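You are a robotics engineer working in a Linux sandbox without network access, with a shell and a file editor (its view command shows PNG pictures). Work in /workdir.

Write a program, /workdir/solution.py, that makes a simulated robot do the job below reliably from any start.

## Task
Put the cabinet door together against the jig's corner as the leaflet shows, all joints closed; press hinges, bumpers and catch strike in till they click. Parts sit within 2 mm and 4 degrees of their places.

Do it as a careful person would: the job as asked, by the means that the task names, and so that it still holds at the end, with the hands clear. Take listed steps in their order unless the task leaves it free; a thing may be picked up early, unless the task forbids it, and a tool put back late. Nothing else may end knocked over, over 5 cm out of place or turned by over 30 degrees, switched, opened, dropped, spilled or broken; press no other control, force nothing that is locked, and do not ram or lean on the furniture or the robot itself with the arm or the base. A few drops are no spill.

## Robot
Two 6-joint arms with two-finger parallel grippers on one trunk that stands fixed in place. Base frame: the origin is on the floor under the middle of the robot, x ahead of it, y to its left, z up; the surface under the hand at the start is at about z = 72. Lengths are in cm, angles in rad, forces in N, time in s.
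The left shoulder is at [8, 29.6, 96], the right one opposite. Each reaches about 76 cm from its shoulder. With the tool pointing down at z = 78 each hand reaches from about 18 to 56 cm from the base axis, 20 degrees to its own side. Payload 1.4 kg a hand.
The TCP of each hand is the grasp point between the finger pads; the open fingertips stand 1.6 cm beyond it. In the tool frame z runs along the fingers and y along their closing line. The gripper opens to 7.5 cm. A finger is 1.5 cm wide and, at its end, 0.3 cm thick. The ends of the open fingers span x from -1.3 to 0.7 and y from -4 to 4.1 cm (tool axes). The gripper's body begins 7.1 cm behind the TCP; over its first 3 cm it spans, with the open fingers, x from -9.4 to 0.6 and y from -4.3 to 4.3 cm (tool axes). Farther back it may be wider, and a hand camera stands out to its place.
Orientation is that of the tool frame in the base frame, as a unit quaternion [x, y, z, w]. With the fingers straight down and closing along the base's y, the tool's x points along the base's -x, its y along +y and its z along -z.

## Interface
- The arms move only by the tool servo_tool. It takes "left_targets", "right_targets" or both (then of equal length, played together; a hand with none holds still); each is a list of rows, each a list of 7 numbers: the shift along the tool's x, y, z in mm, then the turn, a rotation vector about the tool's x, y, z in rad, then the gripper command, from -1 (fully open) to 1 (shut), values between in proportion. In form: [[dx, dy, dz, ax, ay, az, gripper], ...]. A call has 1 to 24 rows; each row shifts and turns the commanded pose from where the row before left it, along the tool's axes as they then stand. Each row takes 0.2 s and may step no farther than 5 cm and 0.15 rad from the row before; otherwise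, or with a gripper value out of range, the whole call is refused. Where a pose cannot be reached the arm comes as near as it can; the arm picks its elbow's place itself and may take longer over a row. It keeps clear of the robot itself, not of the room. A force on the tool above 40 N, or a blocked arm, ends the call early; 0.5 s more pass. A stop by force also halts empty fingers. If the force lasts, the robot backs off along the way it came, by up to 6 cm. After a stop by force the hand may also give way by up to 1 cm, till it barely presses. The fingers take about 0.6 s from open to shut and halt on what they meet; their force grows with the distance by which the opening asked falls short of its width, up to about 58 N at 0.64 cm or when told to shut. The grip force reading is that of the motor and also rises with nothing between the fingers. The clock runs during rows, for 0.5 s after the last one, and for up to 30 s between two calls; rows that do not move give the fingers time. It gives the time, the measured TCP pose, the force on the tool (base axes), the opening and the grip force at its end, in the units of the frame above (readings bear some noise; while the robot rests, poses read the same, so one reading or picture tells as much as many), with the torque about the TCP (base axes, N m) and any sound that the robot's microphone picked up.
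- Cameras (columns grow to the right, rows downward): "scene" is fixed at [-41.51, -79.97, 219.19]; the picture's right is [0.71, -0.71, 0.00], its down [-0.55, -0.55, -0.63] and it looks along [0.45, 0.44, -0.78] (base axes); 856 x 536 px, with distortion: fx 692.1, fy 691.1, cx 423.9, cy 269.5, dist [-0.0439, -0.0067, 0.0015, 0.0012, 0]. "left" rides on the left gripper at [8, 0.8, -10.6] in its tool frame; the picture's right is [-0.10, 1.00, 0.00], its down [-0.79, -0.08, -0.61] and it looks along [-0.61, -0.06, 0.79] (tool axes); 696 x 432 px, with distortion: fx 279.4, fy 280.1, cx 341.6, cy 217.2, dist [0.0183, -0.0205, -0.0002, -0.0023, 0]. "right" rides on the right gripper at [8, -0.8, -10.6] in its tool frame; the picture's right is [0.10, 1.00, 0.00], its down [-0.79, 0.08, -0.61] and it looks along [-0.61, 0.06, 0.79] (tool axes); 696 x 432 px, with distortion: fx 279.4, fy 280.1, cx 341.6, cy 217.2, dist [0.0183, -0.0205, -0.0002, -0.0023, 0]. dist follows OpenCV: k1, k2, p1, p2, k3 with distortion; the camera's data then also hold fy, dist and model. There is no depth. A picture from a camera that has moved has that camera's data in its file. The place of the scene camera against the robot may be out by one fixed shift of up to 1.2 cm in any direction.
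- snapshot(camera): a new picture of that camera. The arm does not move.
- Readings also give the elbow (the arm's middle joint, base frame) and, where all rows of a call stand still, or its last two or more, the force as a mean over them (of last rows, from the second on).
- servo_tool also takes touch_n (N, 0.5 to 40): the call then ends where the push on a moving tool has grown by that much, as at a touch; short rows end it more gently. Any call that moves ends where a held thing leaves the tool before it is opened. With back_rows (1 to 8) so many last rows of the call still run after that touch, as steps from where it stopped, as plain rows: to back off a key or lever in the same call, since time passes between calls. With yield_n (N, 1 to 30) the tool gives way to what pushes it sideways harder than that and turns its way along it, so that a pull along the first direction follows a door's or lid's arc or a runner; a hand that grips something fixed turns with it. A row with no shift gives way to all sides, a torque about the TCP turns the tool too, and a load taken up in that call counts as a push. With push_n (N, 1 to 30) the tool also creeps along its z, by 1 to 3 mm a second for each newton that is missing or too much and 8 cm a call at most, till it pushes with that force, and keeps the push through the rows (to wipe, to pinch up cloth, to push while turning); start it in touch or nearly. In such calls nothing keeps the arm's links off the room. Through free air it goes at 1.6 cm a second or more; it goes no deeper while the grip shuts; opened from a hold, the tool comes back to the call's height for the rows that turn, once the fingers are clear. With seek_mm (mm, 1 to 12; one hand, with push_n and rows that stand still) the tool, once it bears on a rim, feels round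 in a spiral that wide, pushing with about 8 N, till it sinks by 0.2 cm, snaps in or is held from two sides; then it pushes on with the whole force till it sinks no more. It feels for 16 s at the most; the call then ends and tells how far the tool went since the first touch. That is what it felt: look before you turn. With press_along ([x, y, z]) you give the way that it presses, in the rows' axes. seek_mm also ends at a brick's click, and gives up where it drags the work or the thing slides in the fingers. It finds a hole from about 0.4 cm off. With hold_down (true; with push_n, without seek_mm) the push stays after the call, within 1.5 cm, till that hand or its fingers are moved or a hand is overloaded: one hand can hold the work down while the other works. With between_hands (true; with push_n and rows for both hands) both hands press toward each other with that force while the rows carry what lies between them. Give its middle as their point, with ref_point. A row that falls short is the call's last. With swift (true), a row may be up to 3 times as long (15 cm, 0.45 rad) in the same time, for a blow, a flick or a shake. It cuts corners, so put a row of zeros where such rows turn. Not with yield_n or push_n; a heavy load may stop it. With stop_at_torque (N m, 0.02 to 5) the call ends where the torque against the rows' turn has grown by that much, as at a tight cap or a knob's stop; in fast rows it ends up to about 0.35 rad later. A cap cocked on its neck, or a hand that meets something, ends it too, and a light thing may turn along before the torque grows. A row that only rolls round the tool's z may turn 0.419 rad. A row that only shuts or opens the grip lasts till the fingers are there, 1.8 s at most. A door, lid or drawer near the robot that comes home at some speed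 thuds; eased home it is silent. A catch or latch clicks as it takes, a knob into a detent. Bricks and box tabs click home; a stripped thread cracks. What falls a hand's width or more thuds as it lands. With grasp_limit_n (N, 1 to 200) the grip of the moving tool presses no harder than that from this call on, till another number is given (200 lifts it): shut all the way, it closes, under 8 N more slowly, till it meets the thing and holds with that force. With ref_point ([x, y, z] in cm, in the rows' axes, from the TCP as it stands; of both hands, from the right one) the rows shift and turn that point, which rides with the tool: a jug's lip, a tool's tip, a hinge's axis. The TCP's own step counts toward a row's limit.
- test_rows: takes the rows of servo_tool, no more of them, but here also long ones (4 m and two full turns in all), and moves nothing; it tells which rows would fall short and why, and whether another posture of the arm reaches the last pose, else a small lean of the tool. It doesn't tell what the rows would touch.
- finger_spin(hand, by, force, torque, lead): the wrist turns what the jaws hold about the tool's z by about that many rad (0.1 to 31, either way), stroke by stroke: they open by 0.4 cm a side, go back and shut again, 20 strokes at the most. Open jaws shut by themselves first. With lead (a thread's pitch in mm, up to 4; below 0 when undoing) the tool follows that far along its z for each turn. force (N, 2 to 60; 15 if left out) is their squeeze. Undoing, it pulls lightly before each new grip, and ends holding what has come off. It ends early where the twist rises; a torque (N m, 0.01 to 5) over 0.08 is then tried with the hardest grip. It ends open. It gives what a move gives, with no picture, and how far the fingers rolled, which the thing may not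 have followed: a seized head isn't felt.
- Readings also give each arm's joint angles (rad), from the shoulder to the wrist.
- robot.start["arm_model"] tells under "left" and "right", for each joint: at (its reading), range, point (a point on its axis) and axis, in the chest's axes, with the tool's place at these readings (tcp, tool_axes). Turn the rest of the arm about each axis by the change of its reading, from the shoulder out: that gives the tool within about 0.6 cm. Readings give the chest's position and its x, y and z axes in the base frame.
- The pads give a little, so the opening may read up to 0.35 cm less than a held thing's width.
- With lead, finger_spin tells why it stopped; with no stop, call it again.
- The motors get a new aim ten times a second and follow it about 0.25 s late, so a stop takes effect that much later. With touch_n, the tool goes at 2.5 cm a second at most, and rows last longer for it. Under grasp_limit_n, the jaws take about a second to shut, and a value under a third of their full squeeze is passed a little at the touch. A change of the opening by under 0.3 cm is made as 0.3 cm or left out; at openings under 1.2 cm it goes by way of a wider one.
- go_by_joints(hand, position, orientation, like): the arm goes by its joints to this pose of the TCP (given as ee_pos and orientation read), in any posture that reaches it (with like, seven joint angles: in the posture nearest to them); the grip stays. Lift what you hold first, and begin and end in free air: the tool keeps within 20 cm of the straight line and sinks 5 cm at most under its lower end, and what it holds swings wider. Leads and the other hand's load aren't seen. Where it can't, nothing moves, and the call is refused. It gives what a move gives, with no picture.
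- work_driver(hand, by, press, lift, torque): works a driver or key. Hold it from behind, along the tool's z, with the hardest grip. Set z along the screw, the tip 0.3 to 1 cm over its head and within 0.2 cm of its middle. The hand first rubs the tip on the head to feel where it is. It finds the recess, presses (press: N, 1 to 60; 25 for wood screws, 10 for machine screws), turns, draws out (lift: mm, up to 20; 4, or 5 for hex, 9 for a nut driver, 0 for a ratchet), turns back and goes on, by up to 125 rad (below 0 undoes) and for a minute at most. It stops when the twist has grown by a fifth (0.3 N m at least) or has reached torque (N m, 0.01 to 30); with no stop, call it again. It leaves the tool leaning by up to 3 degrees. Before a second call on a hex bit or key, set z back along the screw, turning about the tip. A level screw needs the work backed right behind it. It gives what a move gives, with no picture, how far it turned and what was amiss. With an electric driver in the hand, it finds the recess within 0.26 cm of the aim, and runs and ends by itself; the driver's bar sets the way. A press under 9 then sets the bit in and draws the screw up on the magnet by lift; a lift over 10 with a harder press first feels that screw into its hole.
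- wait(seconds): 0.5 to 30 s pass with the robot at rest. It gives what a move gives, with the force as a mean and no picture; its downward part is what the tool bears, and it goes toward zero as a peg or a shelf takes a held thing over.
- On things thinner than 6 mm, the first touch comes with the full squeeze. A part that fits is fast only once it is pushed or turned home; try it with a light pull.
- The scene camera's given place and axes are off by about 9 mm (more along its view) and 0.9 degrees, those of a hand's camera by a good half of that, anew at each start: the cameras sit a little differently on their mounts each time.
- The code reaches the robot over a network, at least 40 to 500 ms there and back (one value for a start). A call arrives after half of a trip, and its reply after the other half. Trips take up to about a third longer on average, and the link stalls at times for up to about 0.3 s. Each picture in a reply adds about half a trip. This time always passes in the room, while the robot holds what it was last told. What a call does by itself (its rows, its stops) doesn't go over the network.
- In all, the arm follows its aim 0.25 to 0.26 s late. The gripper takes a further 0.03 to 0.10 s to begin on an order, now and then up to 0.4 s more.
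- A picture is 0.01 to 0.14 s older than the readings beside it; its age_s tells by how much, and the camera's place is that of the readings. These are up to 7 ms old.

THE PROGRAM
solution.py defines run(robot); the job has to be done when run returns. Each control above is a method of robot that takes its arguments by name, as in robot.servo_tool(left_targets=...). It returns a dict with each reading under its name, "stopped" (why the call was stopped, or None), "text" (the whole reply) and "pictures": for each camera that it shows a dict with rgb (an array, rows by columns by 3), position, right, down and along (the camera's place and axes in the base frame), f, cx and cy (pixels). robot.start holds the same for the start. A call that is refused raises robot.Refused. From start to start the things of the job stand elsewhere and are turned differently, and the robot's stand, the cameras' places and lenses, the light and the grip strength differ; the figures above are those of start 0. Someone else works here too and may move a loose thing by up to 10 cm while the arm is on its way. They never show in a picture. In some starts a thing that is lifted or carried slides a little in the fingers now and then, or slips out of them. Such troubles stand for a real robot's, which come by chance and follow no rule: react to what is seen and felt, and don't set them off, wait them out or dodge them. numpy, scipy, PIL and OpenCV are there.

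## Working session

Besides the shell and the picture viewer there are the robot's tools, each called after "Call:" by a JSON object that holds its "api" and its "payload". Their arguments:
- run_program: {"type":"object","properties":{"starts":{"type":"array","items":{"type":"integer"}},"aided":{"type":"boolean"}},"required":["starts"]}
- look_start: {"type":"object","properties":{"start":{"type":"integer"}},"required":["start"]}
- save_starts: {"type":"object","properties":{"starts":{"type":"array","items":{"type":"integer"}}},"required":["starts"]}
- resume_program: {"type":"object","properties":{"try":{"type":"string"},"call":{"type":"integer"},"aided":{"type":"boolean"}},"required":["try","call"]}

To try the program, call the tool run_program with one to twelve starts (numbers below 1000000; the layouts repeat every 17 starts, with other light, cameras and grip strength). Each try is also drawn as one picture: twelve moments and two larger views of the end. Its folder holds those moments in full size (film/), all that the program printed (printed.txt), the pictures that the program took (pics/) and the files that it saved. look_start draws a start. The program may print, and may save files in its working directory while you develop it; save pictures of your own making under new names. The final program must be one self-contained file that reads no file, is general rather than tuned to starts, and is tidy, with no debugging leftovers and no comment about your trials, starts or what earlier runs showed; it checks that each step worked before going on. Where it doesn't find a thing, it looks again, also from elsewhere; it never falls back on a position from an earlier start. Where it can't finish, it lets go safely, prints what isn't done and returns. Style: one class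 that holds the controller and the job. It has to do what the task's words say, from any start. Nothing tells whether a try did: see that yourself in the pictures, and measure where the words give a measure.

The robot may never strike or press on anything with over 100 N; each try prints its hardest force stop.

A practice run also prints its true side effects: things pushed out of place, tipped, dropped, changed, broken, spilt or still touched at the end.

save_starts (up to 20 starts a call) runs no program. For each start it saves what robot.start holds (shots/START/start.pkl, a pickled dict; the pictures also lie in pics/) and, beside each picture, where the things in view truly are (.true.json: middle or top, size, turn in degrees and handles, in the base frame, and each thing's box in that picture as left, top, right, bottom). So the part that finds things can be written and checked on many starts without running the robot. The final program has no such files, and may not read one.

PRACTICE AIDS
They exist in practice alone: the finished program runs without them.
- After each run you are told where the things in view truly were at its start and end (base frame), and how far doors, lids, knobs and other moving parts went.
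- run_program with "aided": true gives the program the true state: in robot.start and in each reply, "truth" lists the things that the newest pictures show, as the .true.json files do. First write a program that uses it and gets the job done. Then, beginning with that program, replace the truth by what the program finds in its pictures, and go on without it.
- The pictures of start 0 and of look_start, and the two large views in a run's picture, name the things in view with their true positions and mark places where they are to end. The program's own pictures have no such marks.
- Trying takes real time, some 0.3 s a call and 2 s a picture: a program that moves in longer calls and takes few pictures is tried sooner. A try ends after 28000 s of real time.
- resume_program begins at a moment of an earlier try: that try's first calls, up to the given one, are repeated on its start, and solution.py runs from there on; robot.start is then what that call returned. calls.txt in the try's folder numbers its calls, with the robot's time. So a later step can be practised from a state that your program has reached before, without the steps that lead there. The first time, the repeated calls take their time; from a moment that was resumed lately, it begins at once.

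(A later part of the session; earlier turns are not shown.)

```bash
cd /workdir/dev/src; cat 00_head* 10_robot* 15_parts*
```

```text
"""Puts the plank door together in its jig and presses its hardware in.

Lengths are in cm. A pose is a 4 x 4 matrix in the base frame; most functions also take stacks of them.
The arms' readings are a few degrees off, so the job begins by calibrating both arms and their cameras
from pictures. Every part is then found in pictures, carried, pushed home and measured again.
"""
import itertools
from types import SimpleNamespace

import cv2
import numpy as np
from scipy import linalg, ndimage, optimize, sparse
from scipy.sparse.csgraph import connected_components
from scipy.spatial import ConvexHull
from scipy.spatial.transform import Rotation

X, Y, Z = np.eye(3)


# ---------------------------------------------------------------- poses

def pose(shift=(0, 0, 0), turn=(0, 0, 0)):
    """The pose with this position and rotation vector."""
    shift, turn = np.broadcast_arrays(np.asarray(shift, float), np.asarray(turn, float))
    frame = np.zeros(shift.shape[:-1] + (4, 4))
    frame[..., :3, :3] = Rotation.from_rotvec(np.array(turn).reshape(-1, 3)).as_matrix().reshape(shift.shape + (3,))
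    frame[..., :3, 3] = shift
    frame[..., 3, 3] = 1
    return frame


def turned(axis, degrees):
    return pose(turn=np.multiply.outer(np.radians(degrees), axis))


def inv(frame):
    back = np.zeros_like(frame)
    back[..., :3, :3] = np.swapaxes(frame[..., :3, :3], -1, -2)
    back[..., :3, 3:] = -back[..., :3, :3] @ frame[..., :3, 3:]
    back[..., 3, 3] = 1
    return back


def apply(frame, points):
    return np.asarray(points) @ np.swapaxes(frame[..., :3, :3], -1, -2) + frame[..., None, :3, 3]


def rotvec(frame):
    return Rotation.from_matrix(frame[..., :3, :3].reshape(-1, 3, 3)).as_rotvec().reshape(frame.shape[:-2] + (3,))


def nudged(frame, twist):
    """The pose shifted and turned about its own origin, both in base axes."""
    moved = pose(turn=twist[..., 3:]) @ frame
    moved[..., :3, 3] = frame[..., :3, 3] + twist[..., :3]
    return moved


def twist_between(start, end):
    return np.concatenate([end[..., :3, 3] - start[..., :3, 3], rotvec(end @ inv(start))], -1)


def carried(start, end):
    """The matrix that turns a twist about one point into the same twist about another."""
    return np.block([[np.eye(3), np.cross(end - start, np.eye(3))], [np.zeros((3, 3)), np.eye(3)]])


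def length(vectors):
    return np.linalg.norm(vectors, axis=-1)


def unit(vectors):
    return vectors / np.maximum(length(vectors), 1e-9)[..., None]


def grid(*axes):
    """All combinations of the given coordinates, one to a row."""
    return np.stack(np.meshgrid(*axes, indexing="ij"), -1).reshape(-1, len(axes)).astype(float)


# ---------------------------------------------------------------- the robot (the right arm mirrors the left)

HANDS = {"left": 1, "right": -1}
LINKS = np.array([[6, 30, 96], [2, 0, 0], [0, 0, 26.4], [24.5, 0, 6], [0, 0, -7.4], [0, 0, 0]])
AXES = np.array([-Z, Y, Y, Y, X, Z])
ZEROS = np.array([0, 0, 1, 1, 1, 0]) * np.pi / 2
LIMITS = np.array([[-2.583, -1.536, 0.3, -1.536, 0.035, -2.059], [3.019, 2.059, 3.054, 1.536, 3.107, 2.059]])
WRIST = np.array([-4.4, 0, -16.63])
LINK_WEIGHTS = 9.8 * np.array([1.5, 1.0, 0.45, 0.4, 0.7])
DOWN = turned(Y, 180)
FULL_OPENING = 7.5
FRICTION = np.array([3, 6, 5.5, 5, 4.5, 4]) / 1000  # how far each joint trails its command
STIFFNESS = np.array([75, 75, 75, 11, 11, 10]) * 100  # N cm for each rad that a joint is off its command
FINGERTIP = np.array([-0.15, 0, 1.5])

# A finger's sections: z, the x of its sloping edge, and its thickness. Its straight edge lies at FINGER_FRONT.
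FINGER_FRONT = 0.57
FINGER = np.array([[1.6, -0.9, 0.27], [0.9, -1.2, 0.38], [-0.4, -2.3, 0.57], [-1.6, -3.4, 0.86], [-2.4, -4.2, 1.15],
                   [-6.0, -8.4, 2.5], [-7.1, -9.4, 2.6]])
# Straight edges of the fingers' outline as the left camera sees it: the finger's side and two points.
FINGER_EDGES = np.array([
    [-1, 0.609, -2.380, -5.216, 0.603, -0.888, -1.665], [-1, 0.575, -0.625, -0.594, 0.578, -0.273, 1.335],
    [-1, -1.188, 0.000, 0.785, -3.973, -0.163, -2.320], [-1, 0.421, -2.475, -6.256, -1.277, -2.474, -6.257],
    [1, 0.568, 0.874, -1.566, 0.570, 2.175, -4.661], [1, 0.547, 0.292, 1.336, 0.554, 0.602, -0.407],
    [1, -1.033, -0.007, 0.949, -3.364, 0.107, -1.641], [1, 0.387, 2.465, -5.747, 0.389, 2.466, -6.721],
    [1, 0.153, 2.531, -6.939, -0.582, 2.537, -6.935], [1, 0.628, -1.481, -6.440, 0.611, -2.730, -6.430]])

# Each joint truly stands off its reading by a constant, by its give under load and by its backlash.
JOINT_ERRORS = np.array([[0] * 6, [0, 5e-4, 7e-4, 8e-3, 11e-3, 9e-3], [24e-4, 5e-4, 5e-4, 10e-4, 15e-4, 5e-4]])
JOINT_ERROR_SPREAD = np.array([[1e-4, 0.007, 0.007, 0.035, 0.035, 0.035], [1e-4] * 3 + [1e-3] * 3, [4e-4] * 6])
MOUNT_SPREAD = np.repeat([0.8, 0.012], 3)
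VIEW_SPREAD = np.repeat([0.03, 0.0008], 3)


def mirrored(hand, frame):
    flip = np.array([1, HANDS[hand], 1, 1])
    return frame * flip * flip[:, None]


def aimed(x, y, z, yaw=0, pitch=0, lean=0):
    """A tool pose: fingers down, then leant to the left, pitched outward and turned about the vertical."""
    return pose([x, y, z]) @ turned(Z, yaw) @ turned(Y, -pitch) @ turned(X, lean) @ DOWN


def drawn_mount(hand):
    """The camera's pose in the tool frame by the robot's data."""
    side = HANDS[hand]
    right, along = np.array([-0.0975 * side, 0.9952, 0]), np.array([-0.6083, -0.0596 * side, 0.7915])
    axes = np.column_stack([right, np.cross(along, right), along])
    return pose([8, 0.8 * side, -10.6], Rotation.from_matrix(axes).as_rotvec())


def forward(hand, joints):
    """The frames of the six joints and of the tool."""
    frame, frames = np.eye(4), []
    for i in range(6):
        frame = frame @ pose(LINKS[i], np.multiply.outer(joints[..., i] - ZEROS[i], AXES[i]))
        frames.append(frame)
    frames.append(frame @ DOWN @ pose(-WRIST))
    return mirrored(hand, np.stack(frames, -3))


def inverse(hand, tool):
    """The joint angles for a tool pose, elbow up. Out of reach, the elbow's angle falls outside its limits."""
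    link = mirrored(hand, tool) @ pose(WRIST) @ DOWN
    x, y, z = np.moveaxis(link[..., :3, 3] - LINKS[0], -1, 0)
    swing = -np.arctan2(y, x)
    wrist = pose(turn=np.multiply.outer(swing, Z)) @ link
    pitch = np.arctan2(wrist[..., 0, 2], wrist[..., 2, 2])
    out = np.hypot(x, y) - LINKS[1, 0] - LINKS[4, 2] * np.sin(pitch)
    up = z - LINKS[4, 2] * np.cos(pitch)
    upper, fore = length(LINKS[2]), length(LINKS[3])
    bend = np.arccos(np.clip((out ** 2 + up ** 2 - upper ** 2 - fore ** 2) / (2 * upper * fore), -1, 1))
    lift = np.arctan2(out, up) - np.arctan2(fore * np.sin(bend), upper + fore * np.cos(bend))
    elbow = bend + np.arctan2(LINKS[3, 2], LINKS[3, 0])
    side = np.pi / 2 - np.arcsin(np.clip(wrist[..., 1, 2], -1, 1))
    roll = np.arctan2(wrist[..., 1, 0], wrist[..., 1, 1])
    return np.stack([swing, lift, elbow, pitch + np.pi - lift - elbow, side, roll], -1)


def slack(joints):
    """How far the joint nearest to a limit is from it."""
    return np.minimum(joints - LIMITS[0], LIMITS[1] - joints).min(-1)


def jacobian(hand, frames, point):
    """For each joint, the twist that it gives to a point riding with the tool."""
    axes = HANDS[hand] * np.einsum("...jik,jk->...ji", frames[..., :6, :3, :3], AXES * [1, HANDS[hand], 1])
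    return np.concatenate([np.cross(axes, point[..., None, :] - frames[..., :6, :3, 3]), axes], -1)


def bearing(arm, frames, force):
    """The joints' torques, in N cm, with which the arm's working point exerts a force."""
    levers = jacobian(arm.hand, frames, apply(frames[..., -1, :, :], [arm.point])[..., 0, :])[..., :3]
    return np.einsum("...ij,...j->...i", levers, force @ base_of(arm)[:3, :3])


def error_terms(arm, joints, force):
    """What JOINT_ERRORS are multiplied by. The arm's drift is the way that each joint last moved."""
    frames = forward(arm.hand, joints)
    origins = frames[..., :3, 3]
    centres = [(origins[..., i, :] + origins[..., i + 1, :]) / 2 for i in range(1, 5)]
    centres.append(apply(frames[..., 6, :, :], [[WRIST[0], 0, -10]])[..., 0, :])
    torque = -(bearing(arm, frames, force) + sum(weight * jacobian(arm.hand, frames, centre)[..., 2] * (np.arange(6) <= i + 1)
                                                 for i, (weight, centre) in enumerate(zip(LINK_WEIGHTS, centres)))) / 100
    return np.stack([np.ones_like(torque), torque, np.clip(torque / 0.05 - arm.drift, -1, 1)], -2)


def finger_points(opening, sections=FINGER, across=(0, 1)):
    """Points on the outer and inner faces of both fingers, in the tool frame."""
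    points = np.array([[FINGER_FRONT + (back - FINGER_FRONT) * part, opening / 2 + layer * thickness * (1 - part / 2), z]
                       for z, back, thickness in sections for part in across for layer in (0, 1)])
    return np.stack([points, points * [1, -1, 1]])


def base_of(arm):
    return pose(arm.state[24:27], arm.state[27:30])


def joints_for(arm, tools):
    """The joint angles that the arm reads with its tool truly at these poses, but for its give."""
    return inverse(arm.hand, inv(base_of(arm)) @ tools) - arm.state[:6]


def off_body(points):
    """How far points in the robot's frame are from its platform, the arms' feet and the mast."""
    x, y, z = np.moveaxis(points, -1, 0)
    above = np.minimum(z - 85, np.minimum(np.hypot(x - 6, np.abs(y) - 30) - 7, np.hypot(x, y) - 9))
    return np.maximum(np.maximum(x - 16.8, np.abs(y) - 44.5), above)


def eased(count):
    parts = np.linspace(0, 1, count + 1)
    return 0.4 * parts + 0.6 * parts ** 2 * (3 - 2 * parts)


def between(arm, start, end, parts):
    """Poses on the straight line between two, turning as the joints would."""
    parts = parts[:, None]
    joints = joints_for(arm, start) * (1 - parts) + joints_for(arm, end) * parts
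    path = base_of(arm) @ forward(arm.hand, joints + arm.state[:6])[:, -1]
    path[:, :3, 3] = start[:3, 3] * (1 - parts) + end[:3, 3] * parts
    return path


def reachable_steps(start, path):
    """The path with its first poses drawn toward the start, so that no step is longer than a row may be."""
    path = path.copy()
    for i, goal in enumerate(path):
        step = twist_between(start, goal)
        start = path[i] = nudged(start, step / max(1, length(step[:3]) / 4.9, length(step[3:]) / 0.148))
    return path


# ---------------------------------------------------------------- the parts
# The jig's frame is the world: its origin is the inner corner on the plate, x runs to the far fence, y to the left one.

BENCH = -0.6
TABLE, WOOD, WHITE, PLATE, METAL, RUBBER = range(6)


def box(x, y, z, bevel=0.0):
    cuts = (1 - np.eye(3)) * bevel if bevel else np.zeros((1, 3))
    return np.concatenate([grid(*([low + cut, high - cut] for (low, high), cut in zip((x, y, z), row))) for row in cuts])


def lathe(profile, x=0.0, y=0.0, sides=16):
    """Points round an upright axis; the profile lists radii and heights."""
    angles = np.arange(sides) * 2 * np.pi / sides
    return np.array([[x + r * np.cos(angle), y - r * np.sin(angle), z] for r, z in profile for angle in angles])


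def rim(corners, closed=True, spacing=0.45, trim=0.25):
    """Points and directions along a polygon's sides. Seen from above, the light face lies to their left."""
    corners, rows = np.asarray(corners, float), []
    for start, end in zip(corners[:None if closed else -1], np.roll(corners, -1, 0)):
        span = length(end - start)
        places = np.linspace(trim, span - trim, int(span / spacing) + 1) if span > 3 * trim else [span / 2]
        rows += [[start + (end - start) * place / span, (end - start) / span] for place in places]
    return np.array(rows)


def top_rim(piece):
    (x0, y0, _), (x1, y1, z) = piece.min(0), piece.max(0)
    return rim([[x0, y0, z], [x1, y0, z], [x1, y1, z], [x0, y1, z]])


def shape(name, colour, pieces, rests=(0,), rims=None, turns=1, **more):
    """A kind of thing: convex pieces, the tilts about its y at which it rests, and the turns that leave it the same."""
    points = np.concatenate(pieces)
    rests = np.array([pose(-apply(tilt, points)[:, 2].min() * Z) @ tilt for tilt in turned(Y, rests)])
    faces = [np.unique(ConvexHull(piece).equations.round(5), axis=0) for piece in pieces]
    return SimpleNamespace(name=name, colour=colour, pieces=pieces, faces=faces, points=points, rests=rests, rims=rims,
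                           middle=(points.min(0) + points.max(0)) / 2, turns=turned(Z, np.arange(turns) * 360 / turns), **more)


def board(name, colour, size, holes=(), groove=None, tongues=()):
    """A flat part with holes (x, y, radius) in its top. Its marks are spots that look darker than those beside them."""
    half = np.array(size) / 2
    body = box(*np.column_stack([-half, half]))
    rims = [top_rim(body)] + [rim(lathe([(r, half[2])], x, y, 24 if r > 1 else 8)) for x, y, r in holes]
    marks = [[[x, y, half[2]], (r + 0.5) * X, Z] for x, y, r in holes]
    if groove is not None:
        along = np.cross(groove, Z) * half
        marks += [[groove * half + along * part + 0.1 * Z, 0.58 * Z, groove] for part in (-0.7, -0.35, 0, 0.35, 0.7)]
    return shape(name, colour, [body, *tongues], rims=np.concatenate(rims), turns=1 if marks else 2, half=half,
                 marks=np.array(marks))


HINGE_STILE = board("hinge stile", WOOD, (5.5, 28, 1.9), groove=-X,
                    holes=[hole for y in (-8, 8) for hole in ((0.5, y, 1.75), (-0.45, y - 2.35, 0.4), (-0.45, y + 2.35, 0.4))])
CATCH_STILE = board("catch stile", WOOD, (5.5, 28, 1.9), groove=X, holes=[(-1, y, 0.41) for y in (-11.5, 0, 11.5)])
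RAIL = board("rail", WOOD, (12, 5, 1.9), groove=-Y, tongues=[box((-6.7, 6.7), (-1.75, 2.5), (-0.3, 0.3))])
PLANK = board("plank", WHITE, (4.4, 19.4, 0.6))
BLOCK = board("block", WOOD, (2.5, 13, 1.5))
HINGE = shape("hinge", METAL, rests=(0, -105), pieces=[
    lathe([(1.53, -1.2), (1.73, -0.95), (1.73, 0)]), lathe([(1.88, 0), (1.88, 0.1)]), box((-1.9, 0.3), (-3.1, 3.1), (0, 0.1)),
    *(lathe([(0.28, -1), (0.39, -0.8), (0.39, 0)], -0.95, y, 8) for y in (-2.35, 2.35)),
    box((0.27, 0.95), (-0.64, 0.64), (0, 2)), box((-0.1, 1.3), (-0.85, 0.85), (1.5, 6.6), 0.12)])
BUMPER = shape("bumper", RUBBER, rests=(-90, 0, 180), turns=24, pieces=[
    lathe([(0.7, 0), (0.7, 0.85), (0.5, 1.1)]), lathe([(0.3, -0.9), (0.4, -0.75), (0.4, 0)])])
STRIKE = shape("catch strike", METAL, rests=(0, -90, 180), turns=24, pieces=[
    lathe([(0.9, 0), (0.9, 0.93), (0.84, 1)]), lathe([(0.32, -0.8), (0.4, -0.68), (0.4, 0)])])
STRIPS = [box((-16.72, -6.3), (y - 0.6, y + 0.6), (0, 0.62)) for y in (-9, -19)]
FENCES = [box((0, 1.5), (-30.5, 1.5), (0, 1.2)), box((-26.5, 0), (0, 1.5), (0, 1.2))]
JIG = shape("jig", PLATE, [box((-26.5, 1.5), (-30.5, 1.5), (BENCH, 0)), *STRIPS, *FENCES], rims=np.concatenate(
    [*map(top_rim, STRIPS), rim([[-0.5, -30.5, 0], [-26.5, -30.5, 0], [-26.5, -0.5, 0]], False),
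     rim([[0.07, -0.5, 0], [0.07, -29.5, 0]], False)]))
LEAN = np.array([0.47, 0, 0.883])
LEAFLET = shape("leaflet", WHITE, [np.concatenate([grid(np.linspace(-21.3, 21.3, 9), np.linspace(0, 30, 7), [-0.3]) @ [Y, LEAN, X],
                                                   grid([5, 10, 15, 19], [-21.3, 21.3], [0, 0.3])])],
                rims=rim([21 * Y + 14 * LEAN, 21 * Y, -21 * Y, -21 * Y + 14 * LEAN], False))
BOARDS = HINGE_STILE, CATCH_STILE, RAIL, RAIL, PLANK, PLANK, PLANK
HARDWARE = HINGE, HINGE, BUMPER, BUMPER, STRIKE
LOOK_ALIKE = {WOOD: [WOOD], WHITE: [WHITE], METAL: [WHITE, METAL, RUBBER], RUBBER: [METAL, RUBBER]}


def thing_at(kind, frame):
    return SimpleNamespace(kind=kind, pose=frame, riders=[])


def shift_to(thing, frame):
    """Gives a thing a new pose; the hardware that sits in it goes along."""
    for rider in thing.riders:
        rider.pose = frame @ inv(thing.pose) @ rider.pose
    thing.pose = frame
```

```bash
cd /workdir/dev/src; cat 20_pictures* 25_fit*
```

```text
# ---------------------------------------------------------------- pictures

BENCH_TONE = np.float32([55, 100, 128])
# By material: how its tones step at its outline, from outside to inside.
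TINTS = {WOOD: [2, 0, 0], WHITE: [1, 0.5, 0], PLATE: [2, 0, 0], METAL: [0, 1, 0], RUBBER: [-0.3, 1, 0]}


def pixels(view, local):
    """Where points given in the camera's frame appear in its picture."""
    depth = np.maximum(local[..., 2], 0.5)
    x, y = local[..., 0] / depth, local[..., 1] / depth
    k1, k2, p1, p2 = view.distortion[:4].tolist()
    r = np.minimum(x * x + y * y, 3.2)
    gain = 1 + r * (k1 + r * k2)
    (fx, _, cx), (_, fy, cy) = view.lens[:2].tolist()
    return np.stack([fx * (x * gain + 2 * p1 * x * y + p2 * (r + 2 * x * x)) + cx,
                     fy * (y * gain + p1 * (r + 2 * y * y) + 2 * p2 * x * y) + cy], -1).astype(np.float32)


def sample(image, spots, mode=cv2.INTER_LINEAR):
    """The image's values at these pixel positions; zero outside it."""
    flat = spots.reshape(-1, 2).astype(np.float32)
    padded = np.concatenate([flat, np.zeros((1024 - len(flat) % 1024, 2), np.float32)]).reshape(-1, 1024, 2)
    values = cv2.remap(image, padded, None, mode).reshape(-1, *image.shape[2:])[:len(flat)]
    return values.reshape(spots.shape[:-1] + image.shape[2:])


def project(view, points):
    """Pixels of base-frame points, and which of them the picture shows clear of the gripper."""
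    back = inv(view.pose).astype(points.dtype)
    local = points @ back[:3, :3].T + back[:3, 3]
    spots = pixels(view, local)
    return spots, (local[..., 2] > 1) & (sample(view.clear, spots, cv2.INTER_NEAREST) > 0)


def rays(view, spots):
    """Directions of these pixels in the camera's frame, at unit depth."""
    flat = cv2.undistortPointsIter(np.asarray(spots, float).reshape(-1, 1, 2), view.lens, view.distortion, None, None,
                                   (cv2.TERM_CRITERIA_COUNT, 20, 0)).reshape(-1, 2)
    return np.column_stack([flat, np.ones(len(flat))])


def paint(image, view, pieces, value, margin=0):
    """Fills in the outlines of convex pieces given in the camera's frame."""
    for piece in pieces:
        outline = cv2.convexHull(np.round(pixels(view, piece) * 8).astype(np.int32))
        cv2.fillConvexPoly(image, outline, value, shift=3)
        if margin:
            cv2.polylines(image, [outline], True, value, 2 * margin, shift=3)
    return image


def clear_of_gripper(view, mount):
    """The mask of pixels that show neither the camera's own gripper nor the lens's rim."""
    rows, columns = view.rgb.shape[:2]
    mask = np.zeros((rows, columns), np.uint8)
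    cv2.circle(mask, (columns // 2, rows // 2), int(1.3 * view.lens[0, 0]), 1, -1)
    mask[:2], mask[-2:], mask[:, :2], mask[:, -2:] = 0, 0, 0, 0
    pieces = [side for i in range(len(FINGER) - 1) for side in finger_points(view.opening, FINGER[i:i + 2])]
    pieces.append(grid([-9.4, 0.8], [-4.6, 4.6], [-9, -6.3]))
    return paint(mask, view, [apply(inv(mount), piece) for piece in pieces], 0, margin=3)


def log_tones(rgb):
    """Brightness, blueness and greenness, as logarithms: a shadow changes the first one alone."""
    logs = np.log(rgb.astype(np.float32) + 6)
    return logs @ np.array([[1 / 3, -1, -0.5], [1 / 3, 0, 1], [1 / 3, 1, -0.5]], np.float32)


def bench_tone(views, points):
    """The log_tones of the bench top, the brownest thing among these points, as one camera sees it."""
    sights = [(view, *project(view, points)) for view in views]
    tones = log_tones(np.concatenate([sample(cv2.blur(view.rgb, (3, 3)), spots[seen]) for view, spots, seen in sights]))
    brown = np.abs(tones[:, 1] - np.percentile(tones[:, 1], 12)) < 0.06
    return np.median(tones[brown], 0)


def toned(rgb, bench):
    """The picture in brightness, blueness and greenness, scaled so that the bench top reads BENCH_TONE."""
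    tones = log_tones(cv2.GaussianBlur(rgb.astype(np.float32), (0, 0), 0.6)) - bench
    tones[..., 0] = np.exp(tones[..., 0]) - 1
    return np.clip(BENCH_TONE + 0.5 + tones * np.float32([BENCH_TONE[0], 100, 100]), 0, 255).astype(np.uint8)


def likeness(tones, colour):
    """From 0 to 1, how much these tones look like that material."""
    light, blue, green = np.moveaxis(tones.astype(np.float32) - BENCH_TONE, -1, 0)

    def above(values, low, high):
        return np.clip((values - low) / (high - low), 0, 1)

    if colour == TABLE:
        return above(blue, 30, 15) * above(green, -11, -6)
    if colour == WOOD:
        return above(light + blue, -10, 90) * above(blue, 48, 36)
    if colour == WHITE:
        return above(light, 5, 50) * above(blue, 30, 45)
    if colour == PLATE:
        return above(green, -4, -10) * above(light, 10, -15)
    if colour == METAL:
        return above(blue - 22 * above(light, 5, -25), 25, 45)
    return above(blue, 45, 70) * above(light, 10, -10)


def plane(low, high, step, z):
    """A level grid of points, x along the rows and y along the columns."""
    xs, ys = np.arange(low[0], high[0], step), np.arange(low[1], high[1], step)
    return grid(xs, ys, [z]).astype(np.float32).reshape(len(xs), len(ys), 3)


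# ---------------------------------------------------------------- calibration

def outline_distance(rgb):
    """Signed distance in pixels to the outline of the dark gripper before a light wall, at threefold size."""
    grey = cv2.resize(rgb.mean(2, dtype=np.float32), None, fx=3, fy=3, interpolation=cv2.INTER_CUBIC)
    split = cv2.threshold(rgb.mean(2).astype(np.uint8), 0, 1, cv2.THRESH_OTSU)[0]
    low, high = (cv2.blur(spread(grey, np.ones((25, 25))), (9, 9)) for spread in (cv2.erode, cv2.dilate))
    dark = grey < np.where((low < split) & (high > split) & (high - low > 70), (low + high) / 2, split)
    outlines = cv2.findContours(dark.astype(np.uint8), cv2.RETR_EXTERNAL, cv2.CHAIN_APPROX_NONE)[0]
    inside = cv2.drawContours(np.zeros(dark.shape, np.uint8), [max(outlines, key=cv2.contourArea)], -1, 1, -1)
    distance = cv2.distanceTransform(1 - inside, cv2.DIST_L2, 5) - cv2.distanceTransform(inside, cv2.DIST_L2, 5)
    return cv2.GaussianBlur(distance + inside - np.float32(0.5), (0, 0), 1.2) / 3


def mount_from_fingers(hand, views):
    """The twist from the drawn to the true camera mount by the fingers' outline, and the misfit in pixels."""
    maps = [outline_distance(view.rgb) for view in views]
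    along = np.linspace(0, 1, 7)[:, None, None]
    edges = FINGER_EDGES[:, 1:4] * (1 - along) + FINGER_EDGES[:, 4:] * along

    def misfit(scaled):
        back, parts = inv(nudged(drawn_mount(hand), scaled * MOUNT_SPREAD)), []
        for view, distance in zip(views, maps):
            points = (edges + FINGER_EDGES[:, :1] * view.opening / 2 * Y).reshape(-1, 3) * [1, HANDS[hand], 1]
            spots = pixels(view, apply(back, points)) * 3 + 1
            parts.append(ndimage.map_coordinates(distance, spots.T[::-1], order=1, mode="nearest"))
        return np.concatenate(parts + [0.3 * scaled])

    def slopes(scaled):
        return optimize.approx_fprime(scaled, misfit, 0.01)

    fit = optimize.least_squares(misfit, np.zeros(6), slopes, loss="soft_l1", f_scale=0.5)
    return fit.x * MOUNT_SPREAD, np.percentile(np.abs(fit.fun), 80)


def matched_features(views, level):
    """Features of the bench in all views: the view and the ray of each, and the pairs that look alike."""
    sift = cv2.SIFT_create(contrastThreshold=0.015, edgeThreshold=6, enable_precise_upscale=True)
    found = []
    for view in views:
        y = view.pose[1, 3]
        points = plane([14, y - 33], [76, y + 33], 0.12, level)
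        spots, seen = project(view, points)
        flat = sample(cv2.cvtColor(view.rgb, cv2.COLOR_RGB2GRAY), spots, cv2.INTER_CUBIC)
        keys = sift.detect(flat, cv2.erode(seen.astype(np.uint8), np.ones((11, 11))))
        keys = [cv2.KeyPoint(*key.pt, key.size, 0, key.response, key.octave)
                for key in {key.pt: key for key in keys if key.size < 12}.values()]
        looks = sift.compute(flat, keys)[1]
        at = np.array([key.pt for key in keys])
        places = points[0, 0] + np.column_stack([at[:, ::-1] * 0.12, np.zeros(len(at))])
        found.append((places, rays(view, project(view, places)[0]), np.sqrt(looks / looks.sum(1, keepdims=True))))
    first = np.cumsum([0] + [len(places) for places, _, _ in found])
    pairs = []
    for (i, a), (j, b) in itertools.combinations(enumerate(found), 2):
        alike = (a[2] @ b[2].T) * (length(a[0][:, None] - b[0]) < 8)
        rows, best = np.arange(len(alike)), alike.argmax(1)
        second, top = np.partition(alike, -2)[:, -2:].T
        good = (alike.argmax(0)[best] == rows) & (top > 0.9) & (1 - top < 0.55 * (1 - second))
        if good.sum() >= 8:
            pairs.append(np.column_stack([first[i] + rows[good], first[j] + best[good]]))
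    owners = np.repeat(np.arange(len(views)), np.diff(first))
    return owners, np.concatenate([ray for _, ray, _ in found]), np.concatenate(pairs)


def true_frames(hand, state, joints, terms):
    """The frames of forward by a calibration state: the joints' errors, the camera mount's, then the robot's pose."""
    return pose(state[24:27], state[27:30]) @ forward(hand, joints + (terms * state[:18].reshape(3, 6)).sum(-2))


def modelled_cameras(views, state):
    """Camera poses and their derivatives by the state, which goes on with a small twist for each view."""
    hand, terms = views[0].hand, np.array([view.terms for view in views])
    frames = true_frames(hand, state, np.array([view.joints for view in views]), terms)
    cameras = frames[:, -1] @ nudged(drawn_mount(hand), state[18:24])
    by_joints = np.tile(jacobian(hand, frames, cameras[:, :3, 3]).transpose(0, 2, 1), 3) * terms.reshape(-1, 1, 18)
    by_base = [carried(state[24:27], camera[:3, 3]) for camera in cameras]
    slopes = np.concatenate([by_joints, np.kron(np.eye(2), frames[:, -1, :3, :3]), by_base], 2).reshape(-1, 30)
    return nudged(cameras, state[30:].reshape(-1, 6)), np.hstack([slopes, np.eye(len(slopes))])


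def adjust_bundle(views, state, prior, spread, sightings, level, level_spread, scales):
    """Fits the state and the landmarks to sightings (view, landmark, ray).

    Returns them, the state's information matrix and each sighting's misfit in pixels.
    """
    owners, marks, directions = sightings
    count, rows, focal = marks.max() + 1, np.arange(len(marks) + 1), views[0].lens[0, 0]
    cameras = modelled_cameras(views, state)[0][owners]
    sight = np.einsum("nij,nj->ni", cameras[:, :3, :3], directions)
    hits = cameras[:, :3, 3] + sight * ((level - cameras[:, 2, 3]) / sight[:, 2])[:, None]
    points = np.column_stack([np.bincount(marks, column) / np.bincount(marks) for column in hits.T])
    for scale in scales:
        cameras, slopes = modelled_cameras(views, state)
        turn, reach = cameras[owners, :3, :3], points[marks] - cameras[owners, :3, 3]
        local = np.einsum("nji,nj->ni", turn, reach)
        image = local[:, :2] / local[:, 2:]
        error = (directions[:, :2] - image) * focal
        weight = 2 / scale / np.sqrt(1 + (length(error) / scale) ** 2)
        by_point = (np.eye(3)[:2] - image[:, :, None] * Z) @ turn.transpose(0, 2, 1)
        by_point *= (weight * focal / local[:, 2])[:, None, None]
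        by_camera = np.concatenate([-by_point, np.cross(by_point, reach[:, None])], 2)
        blocks = np.tile(np.diag([0.01, 0.01, level_spread ** -2]), (count, 1, 1))
        np.add.at(blocks, marks, by_point.transpose(0, 2, 1) @ by_point)
        undo = sparse.bsr_matrix((np.linalg.inv(blocks), np.arange(count), np.arange(count + 1)))
        by_point = sparse.bsr_matrix((by_point, marks, rows))
        by_camera = sparse.bsr_matrix((by_camera, owners, rows), (2 * len(marks), 6 * len(views)))
        pull, mixed = (error * weight[:, None]).ravel(), by_camera.T @ by_point
        point_pull = by_point.T @ pull + np.outer(level - points[:, 2], Z).ravel() / level_spread ** 2
        normal = slopes.T @ (by_camera.T @ by_camera - mixed @ undo @ mixed.T).toarray() @ slopes
        drive = slopes.T @ (by_camera.T @ pull - mixed @ (undo @ point_pull))
        normal += np.diag(spread ** -2)
        step = np.linalg.solve(normal, drive + (prior - state) / spread ** 2)
        state = state + step
        points += (undo @ (point_pull - mixed.T @ (slopes @ step))).reshape(-1, 3)
    return state, points, normal, length(error)


def calibration(views, mount, level):
    """The state of modelled_cameras that explains how the bench looks in one arm's views, and its information matrix."""
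    prior = np.r_[JOINT_ERRORS.ravel(), mount, np.zeros(6 + 6 * len(views))]
    spread = np.r_[JOINT_ERROR_SPREAD.ravel(), np.repeat([0.015, 0.0007, 1e-5, 1e-6], 3), np.tile(VIEW_SPREAD, len(views))]
    owners, directions, pairs = matched_features(views, level)
    ends = pairs.ravel()
    sightings = owners[ends], np.arange(len(ends)) // 2, directions[ends]
    state, points, _, misfit = adjust_bundle(views, prior, prior, spread, sightings, level, 1.0, np.geomspace(60, 3, 9))
    pairs = pairs[(misfit.reshape(-1, 2).max(1) < 2.5) & (np.abs(points[:, 2] - level) < 3)]
    tracks = connected_components(sparse.coo_matrix((np.ones(len(pairs)), pairs.T), (len(owners),) * 2), False)[1]
    sizes, seen_from = np.bincount(tracks), np.bincount(np.unique(np.column_stack([tracks, owners]), axis=0)[:, 0])
    keep = ((sizes >= 3) & (sizes == seen_from))[tracks]
    sightings = owners[keep], np.unique(tracks[keep], return_inverse=True)[1], directions[keep]
    scales = np.r_[np.geomspace(4, 0.6, 6), [0.6] * 5]
    state, _, information, _ = adjust_bundle(views, state, prior, spread, sightings, level, 100.0, scales)
    information[24:30] = information[:, 24:30] = 0
    return state, information
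# ---------------------------------------------------------------- fitting a part's edges to pictures

def silhouette(view, pieces, local):
    """Points and directions, in the part's frame, along the outline of its convex pieces at this pose."""
    flats = [pixels(view, apply(local, piece)) for piece in pieces]
    hulls = [cv2.convexHull(flat, clockwise=True, returnPoints=False)[:, 0] for flat in flats]
    rows = []
    for i, (piece, flat, hull) in enumerate(zip(pieces, flats, hulls)):
        ring = np.append(hull, hull[0])
        travelled = np.r_[0, np.cumsum(length(np.diff(flat[ring], axis=0)))]
        marks = np.arange(1, travelled[-1], max(3, travelled[-1] / 60))
        side = np.searchsorted(travelled, marks) - 1
        direction = np.diff(piece[ring], axis=0)[side]
        points = piece[ring[side]] + direction * ((marks - travelled[side]) / np.diff(travelled)[side])[:, None]
        spots, outside = pixels(view, apply(local, points)), np.ones(len(points), bool)
        for j, other in enumerate(hulls):
            if j != i:
                corners = flats[j][other]
                inward = unit(np.roll(corners, -1, 0) - corners)[:, ::-1] * [1, -1]
                outside &= ((spots[:, None] - corners) * inward).sum(2).min(1) < -1
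        rows.append(np.stack([points, unit(direction)], 1)[outside])
    return np.concatenate(rows)


def edge_matches(view, kind, frame, reach):
    """Looks across each visible edge of the model, this many cm either way, for steps in the picture's tones.

    Returns the edges' points, pixels and outward normals, and for each its steps' offsets and strengths.
    """
    local = inv(view.pose) @ frame
    edges = silhouette(view, kind.pieces, local) if kind.rims is None else kind.rims
    edges = edges[project(view, apply(frame, edges[:, 0]))[1]]
    spots = pixels(view, apply(local, edges[:, 0]))
    along = unit(pixels(view, apply(local, edges[:, 0] + 0.05 * edges[:, 1])) - spots)
    normals = along[:, ::-1] * [-1, 1]
    span = np.clip(reach * view.lens[0, 0] / length(local[:3, 3]), 3, 24)
    offsets = np.arange(-round(span) - 1, round(span) + 1.1, 0.5)
    lines = spots[:, None] + normals[:, None] * offsets[:, None]
    profile = np.mean([sample(view.tones, lines + along[:, None] * k) for k in (-1.2, 0, 1.2)], 0, np.float32)
    steps = (profile[:, :-3] - profile[:, 3:]) / 1.5
    # The lens blurs in linear light, so an edge lies nearer to its bright side than the steepest step does.
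    light = profile[:, :-3, 0] + profile[:, 3:, 0]
    steps[..., 0] *= 1.1 * light / (ndimage.maximum_filter1d(light, 11) + 1)
    slope = np.maximum(steps @ TINTS[kind.colour], 0.4 * length(steps))
    before, peak, after = slope[:, :-2], slope[:, 1:-1], slope[:, 2:]
    strength = peak ** 3 / (peak ** 3 + 8 ** 3) * (peak >= before) * (peak > after)
    strength *= sample(view.clear, lines[:, 2:-3], cv2.INTER_NEAREST)
    if kind.rims is not None:
        strength[:, 1:] *= np.cumprod(1 - 0.6 * strength, 1)[:, :-1]
    found = offsets[2:-3] + 0.25 + 0.25 * np.clip((after - before) / (2 * peak - before - after + 1e-6), -1, 1)
    return edges[:, 0], spots, normals, found, strength


def edge_equations(view, frame, matches, blur):
    """Normal equations for the twist that takes the frame's edges to their matches, and which are there already."""
    points, spots, normals, found, strength = matches
    points = apply(frame, points)
    local = apply(inv(view.pose), points)
    scale = view.lens[0, 0] / length(local)[:, None]
    gaps = found - ((pixels(view, local) - spots) * normals).sum(1, keepdims=True)
    likely = strength * np.exp(-0.5 * (gaps / np.maximum(blur * scale, 0.8)) ** 2)
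    weight = likely.sum(1) / (likely.sum(1) + 0.1) / (1 + (0.06 * scale[:, 0]) ** 2)
    error = (likely * gaps).sum(1) / (likely.sum(1) + 1e-9)
    across = np.column_stack([normals, -(normals * local[:, :2]).sum(1) / local[:, 2]]) @ view.pose[:3, :3].T
    rows = np.column_stack([across, np.cross(points - frame[:3, 3], across)]) * view.lens[0, 0] / local[:, 2:]
    hits = np.minimum(2 * (strength * (np.abs(gaps) < np.maximum(1.2, 0.07 * scale))).sum(1), 1)
    return rows.T * weight @ rows, rows.T @ (weight * error), hits


def stages(reach):
    """How far edges are looked for, and how widely their matches are then weighed, from coarse to fine."""
    return (reach, np.array([0.6, 0.4, 0.25]) * reach), (reach / 2, np.array([0.15, 0.08, 0.05]) * reach), (0.15, [0.02] * 2)


def fit_edges(kind, guess, views, freedom, reach=0.6):
    """The pose near the guess at which the model's edges lie on the pictures', and the share of them that do.

    The rows of freedom are the twists by which the guess may be off.
    """
    state = np.zeros(len(freedom))
    for span, blurs in stages(reach):
        matches = [edge_matches(view, kind, nudged(guess, state @ freedom), span) for view in views]
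        for blur in blurs:
            frame = nudged(guess, state @ freedom)
            normal, drive, hits = zip(*(edge_equations(view, frame, *pair, blur) for view, *pair in zip(views, matches)))
            normal = freedom @ sum(normal) @ freedom.T + np.eye(len(state))
            state = state + np.linalg.solve(normal, freedom @ sum(drive) - state)
    return nudged(guess, state @ freedom), np.concatenate([*hits, np.zeros(5)]).mean()


def best_fit(kind, guesses, views, freedom, reach):
    return max((fit_edges(kind, guess, views, freedom, reach) for guess in guesses), key=lambda fit: fit[1])


def loose(shift, height, tilt, yaw):
    """How far a pose may be off: level shift and height in cm, tilt and yaw in degrees."""
    return np.diag([shift, shift, height, *np.radians([tilt, tilt, yaw])])


def registration(views, prior, information, things):
    """The calibration state that also puts the edges of things (kind, pose, freedom) where the views show them."""
    ends = np.cumsum([len(prior)] + [len(freedom) for _, _, freedom in things])
    information = linalg.block_diag(information, np.eye(ends[-1] - ends[0]))
    state = prior = np.r_[prior, np.zeros(ends[-1] - ends[0])]
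    columns = np.eye(len(state))
    for span, blurs in stages(0.5):
        matches = {}
        for blur in blurs:
            cameras, slopes = modelled_cameras(views, state[:ends[0]])
            normal, drive = information.copy(), information @ (prior - state)
            for (i, view), (j, (kind, guess, freedom)) in itertools.product(enumerate(views), enumerate(things)):
                own = freedom.T @ columns[ends[j]:ends[j + 1]]
                view.pose, frame = cameras[i], nudged(guess, own @ state)
                if (i, j) not in matches:
                    matches[i, j] = edge_matches(view, kind, frame, span)
                square, pull, _ = edge_equations(view, frame, matches[i, j], blur)
                rows = own - carried(view.pose[:3, 3], frame[:3, 3]) @ slopes[6 * i:6 * i + 6] @ columns[:ends[0]]
                normal += rows.T @ square @ rows
                drive += rows.T @ pull
            state = state + np.linalg.solve(normal, drive)
    return state[:ends[0]]
```

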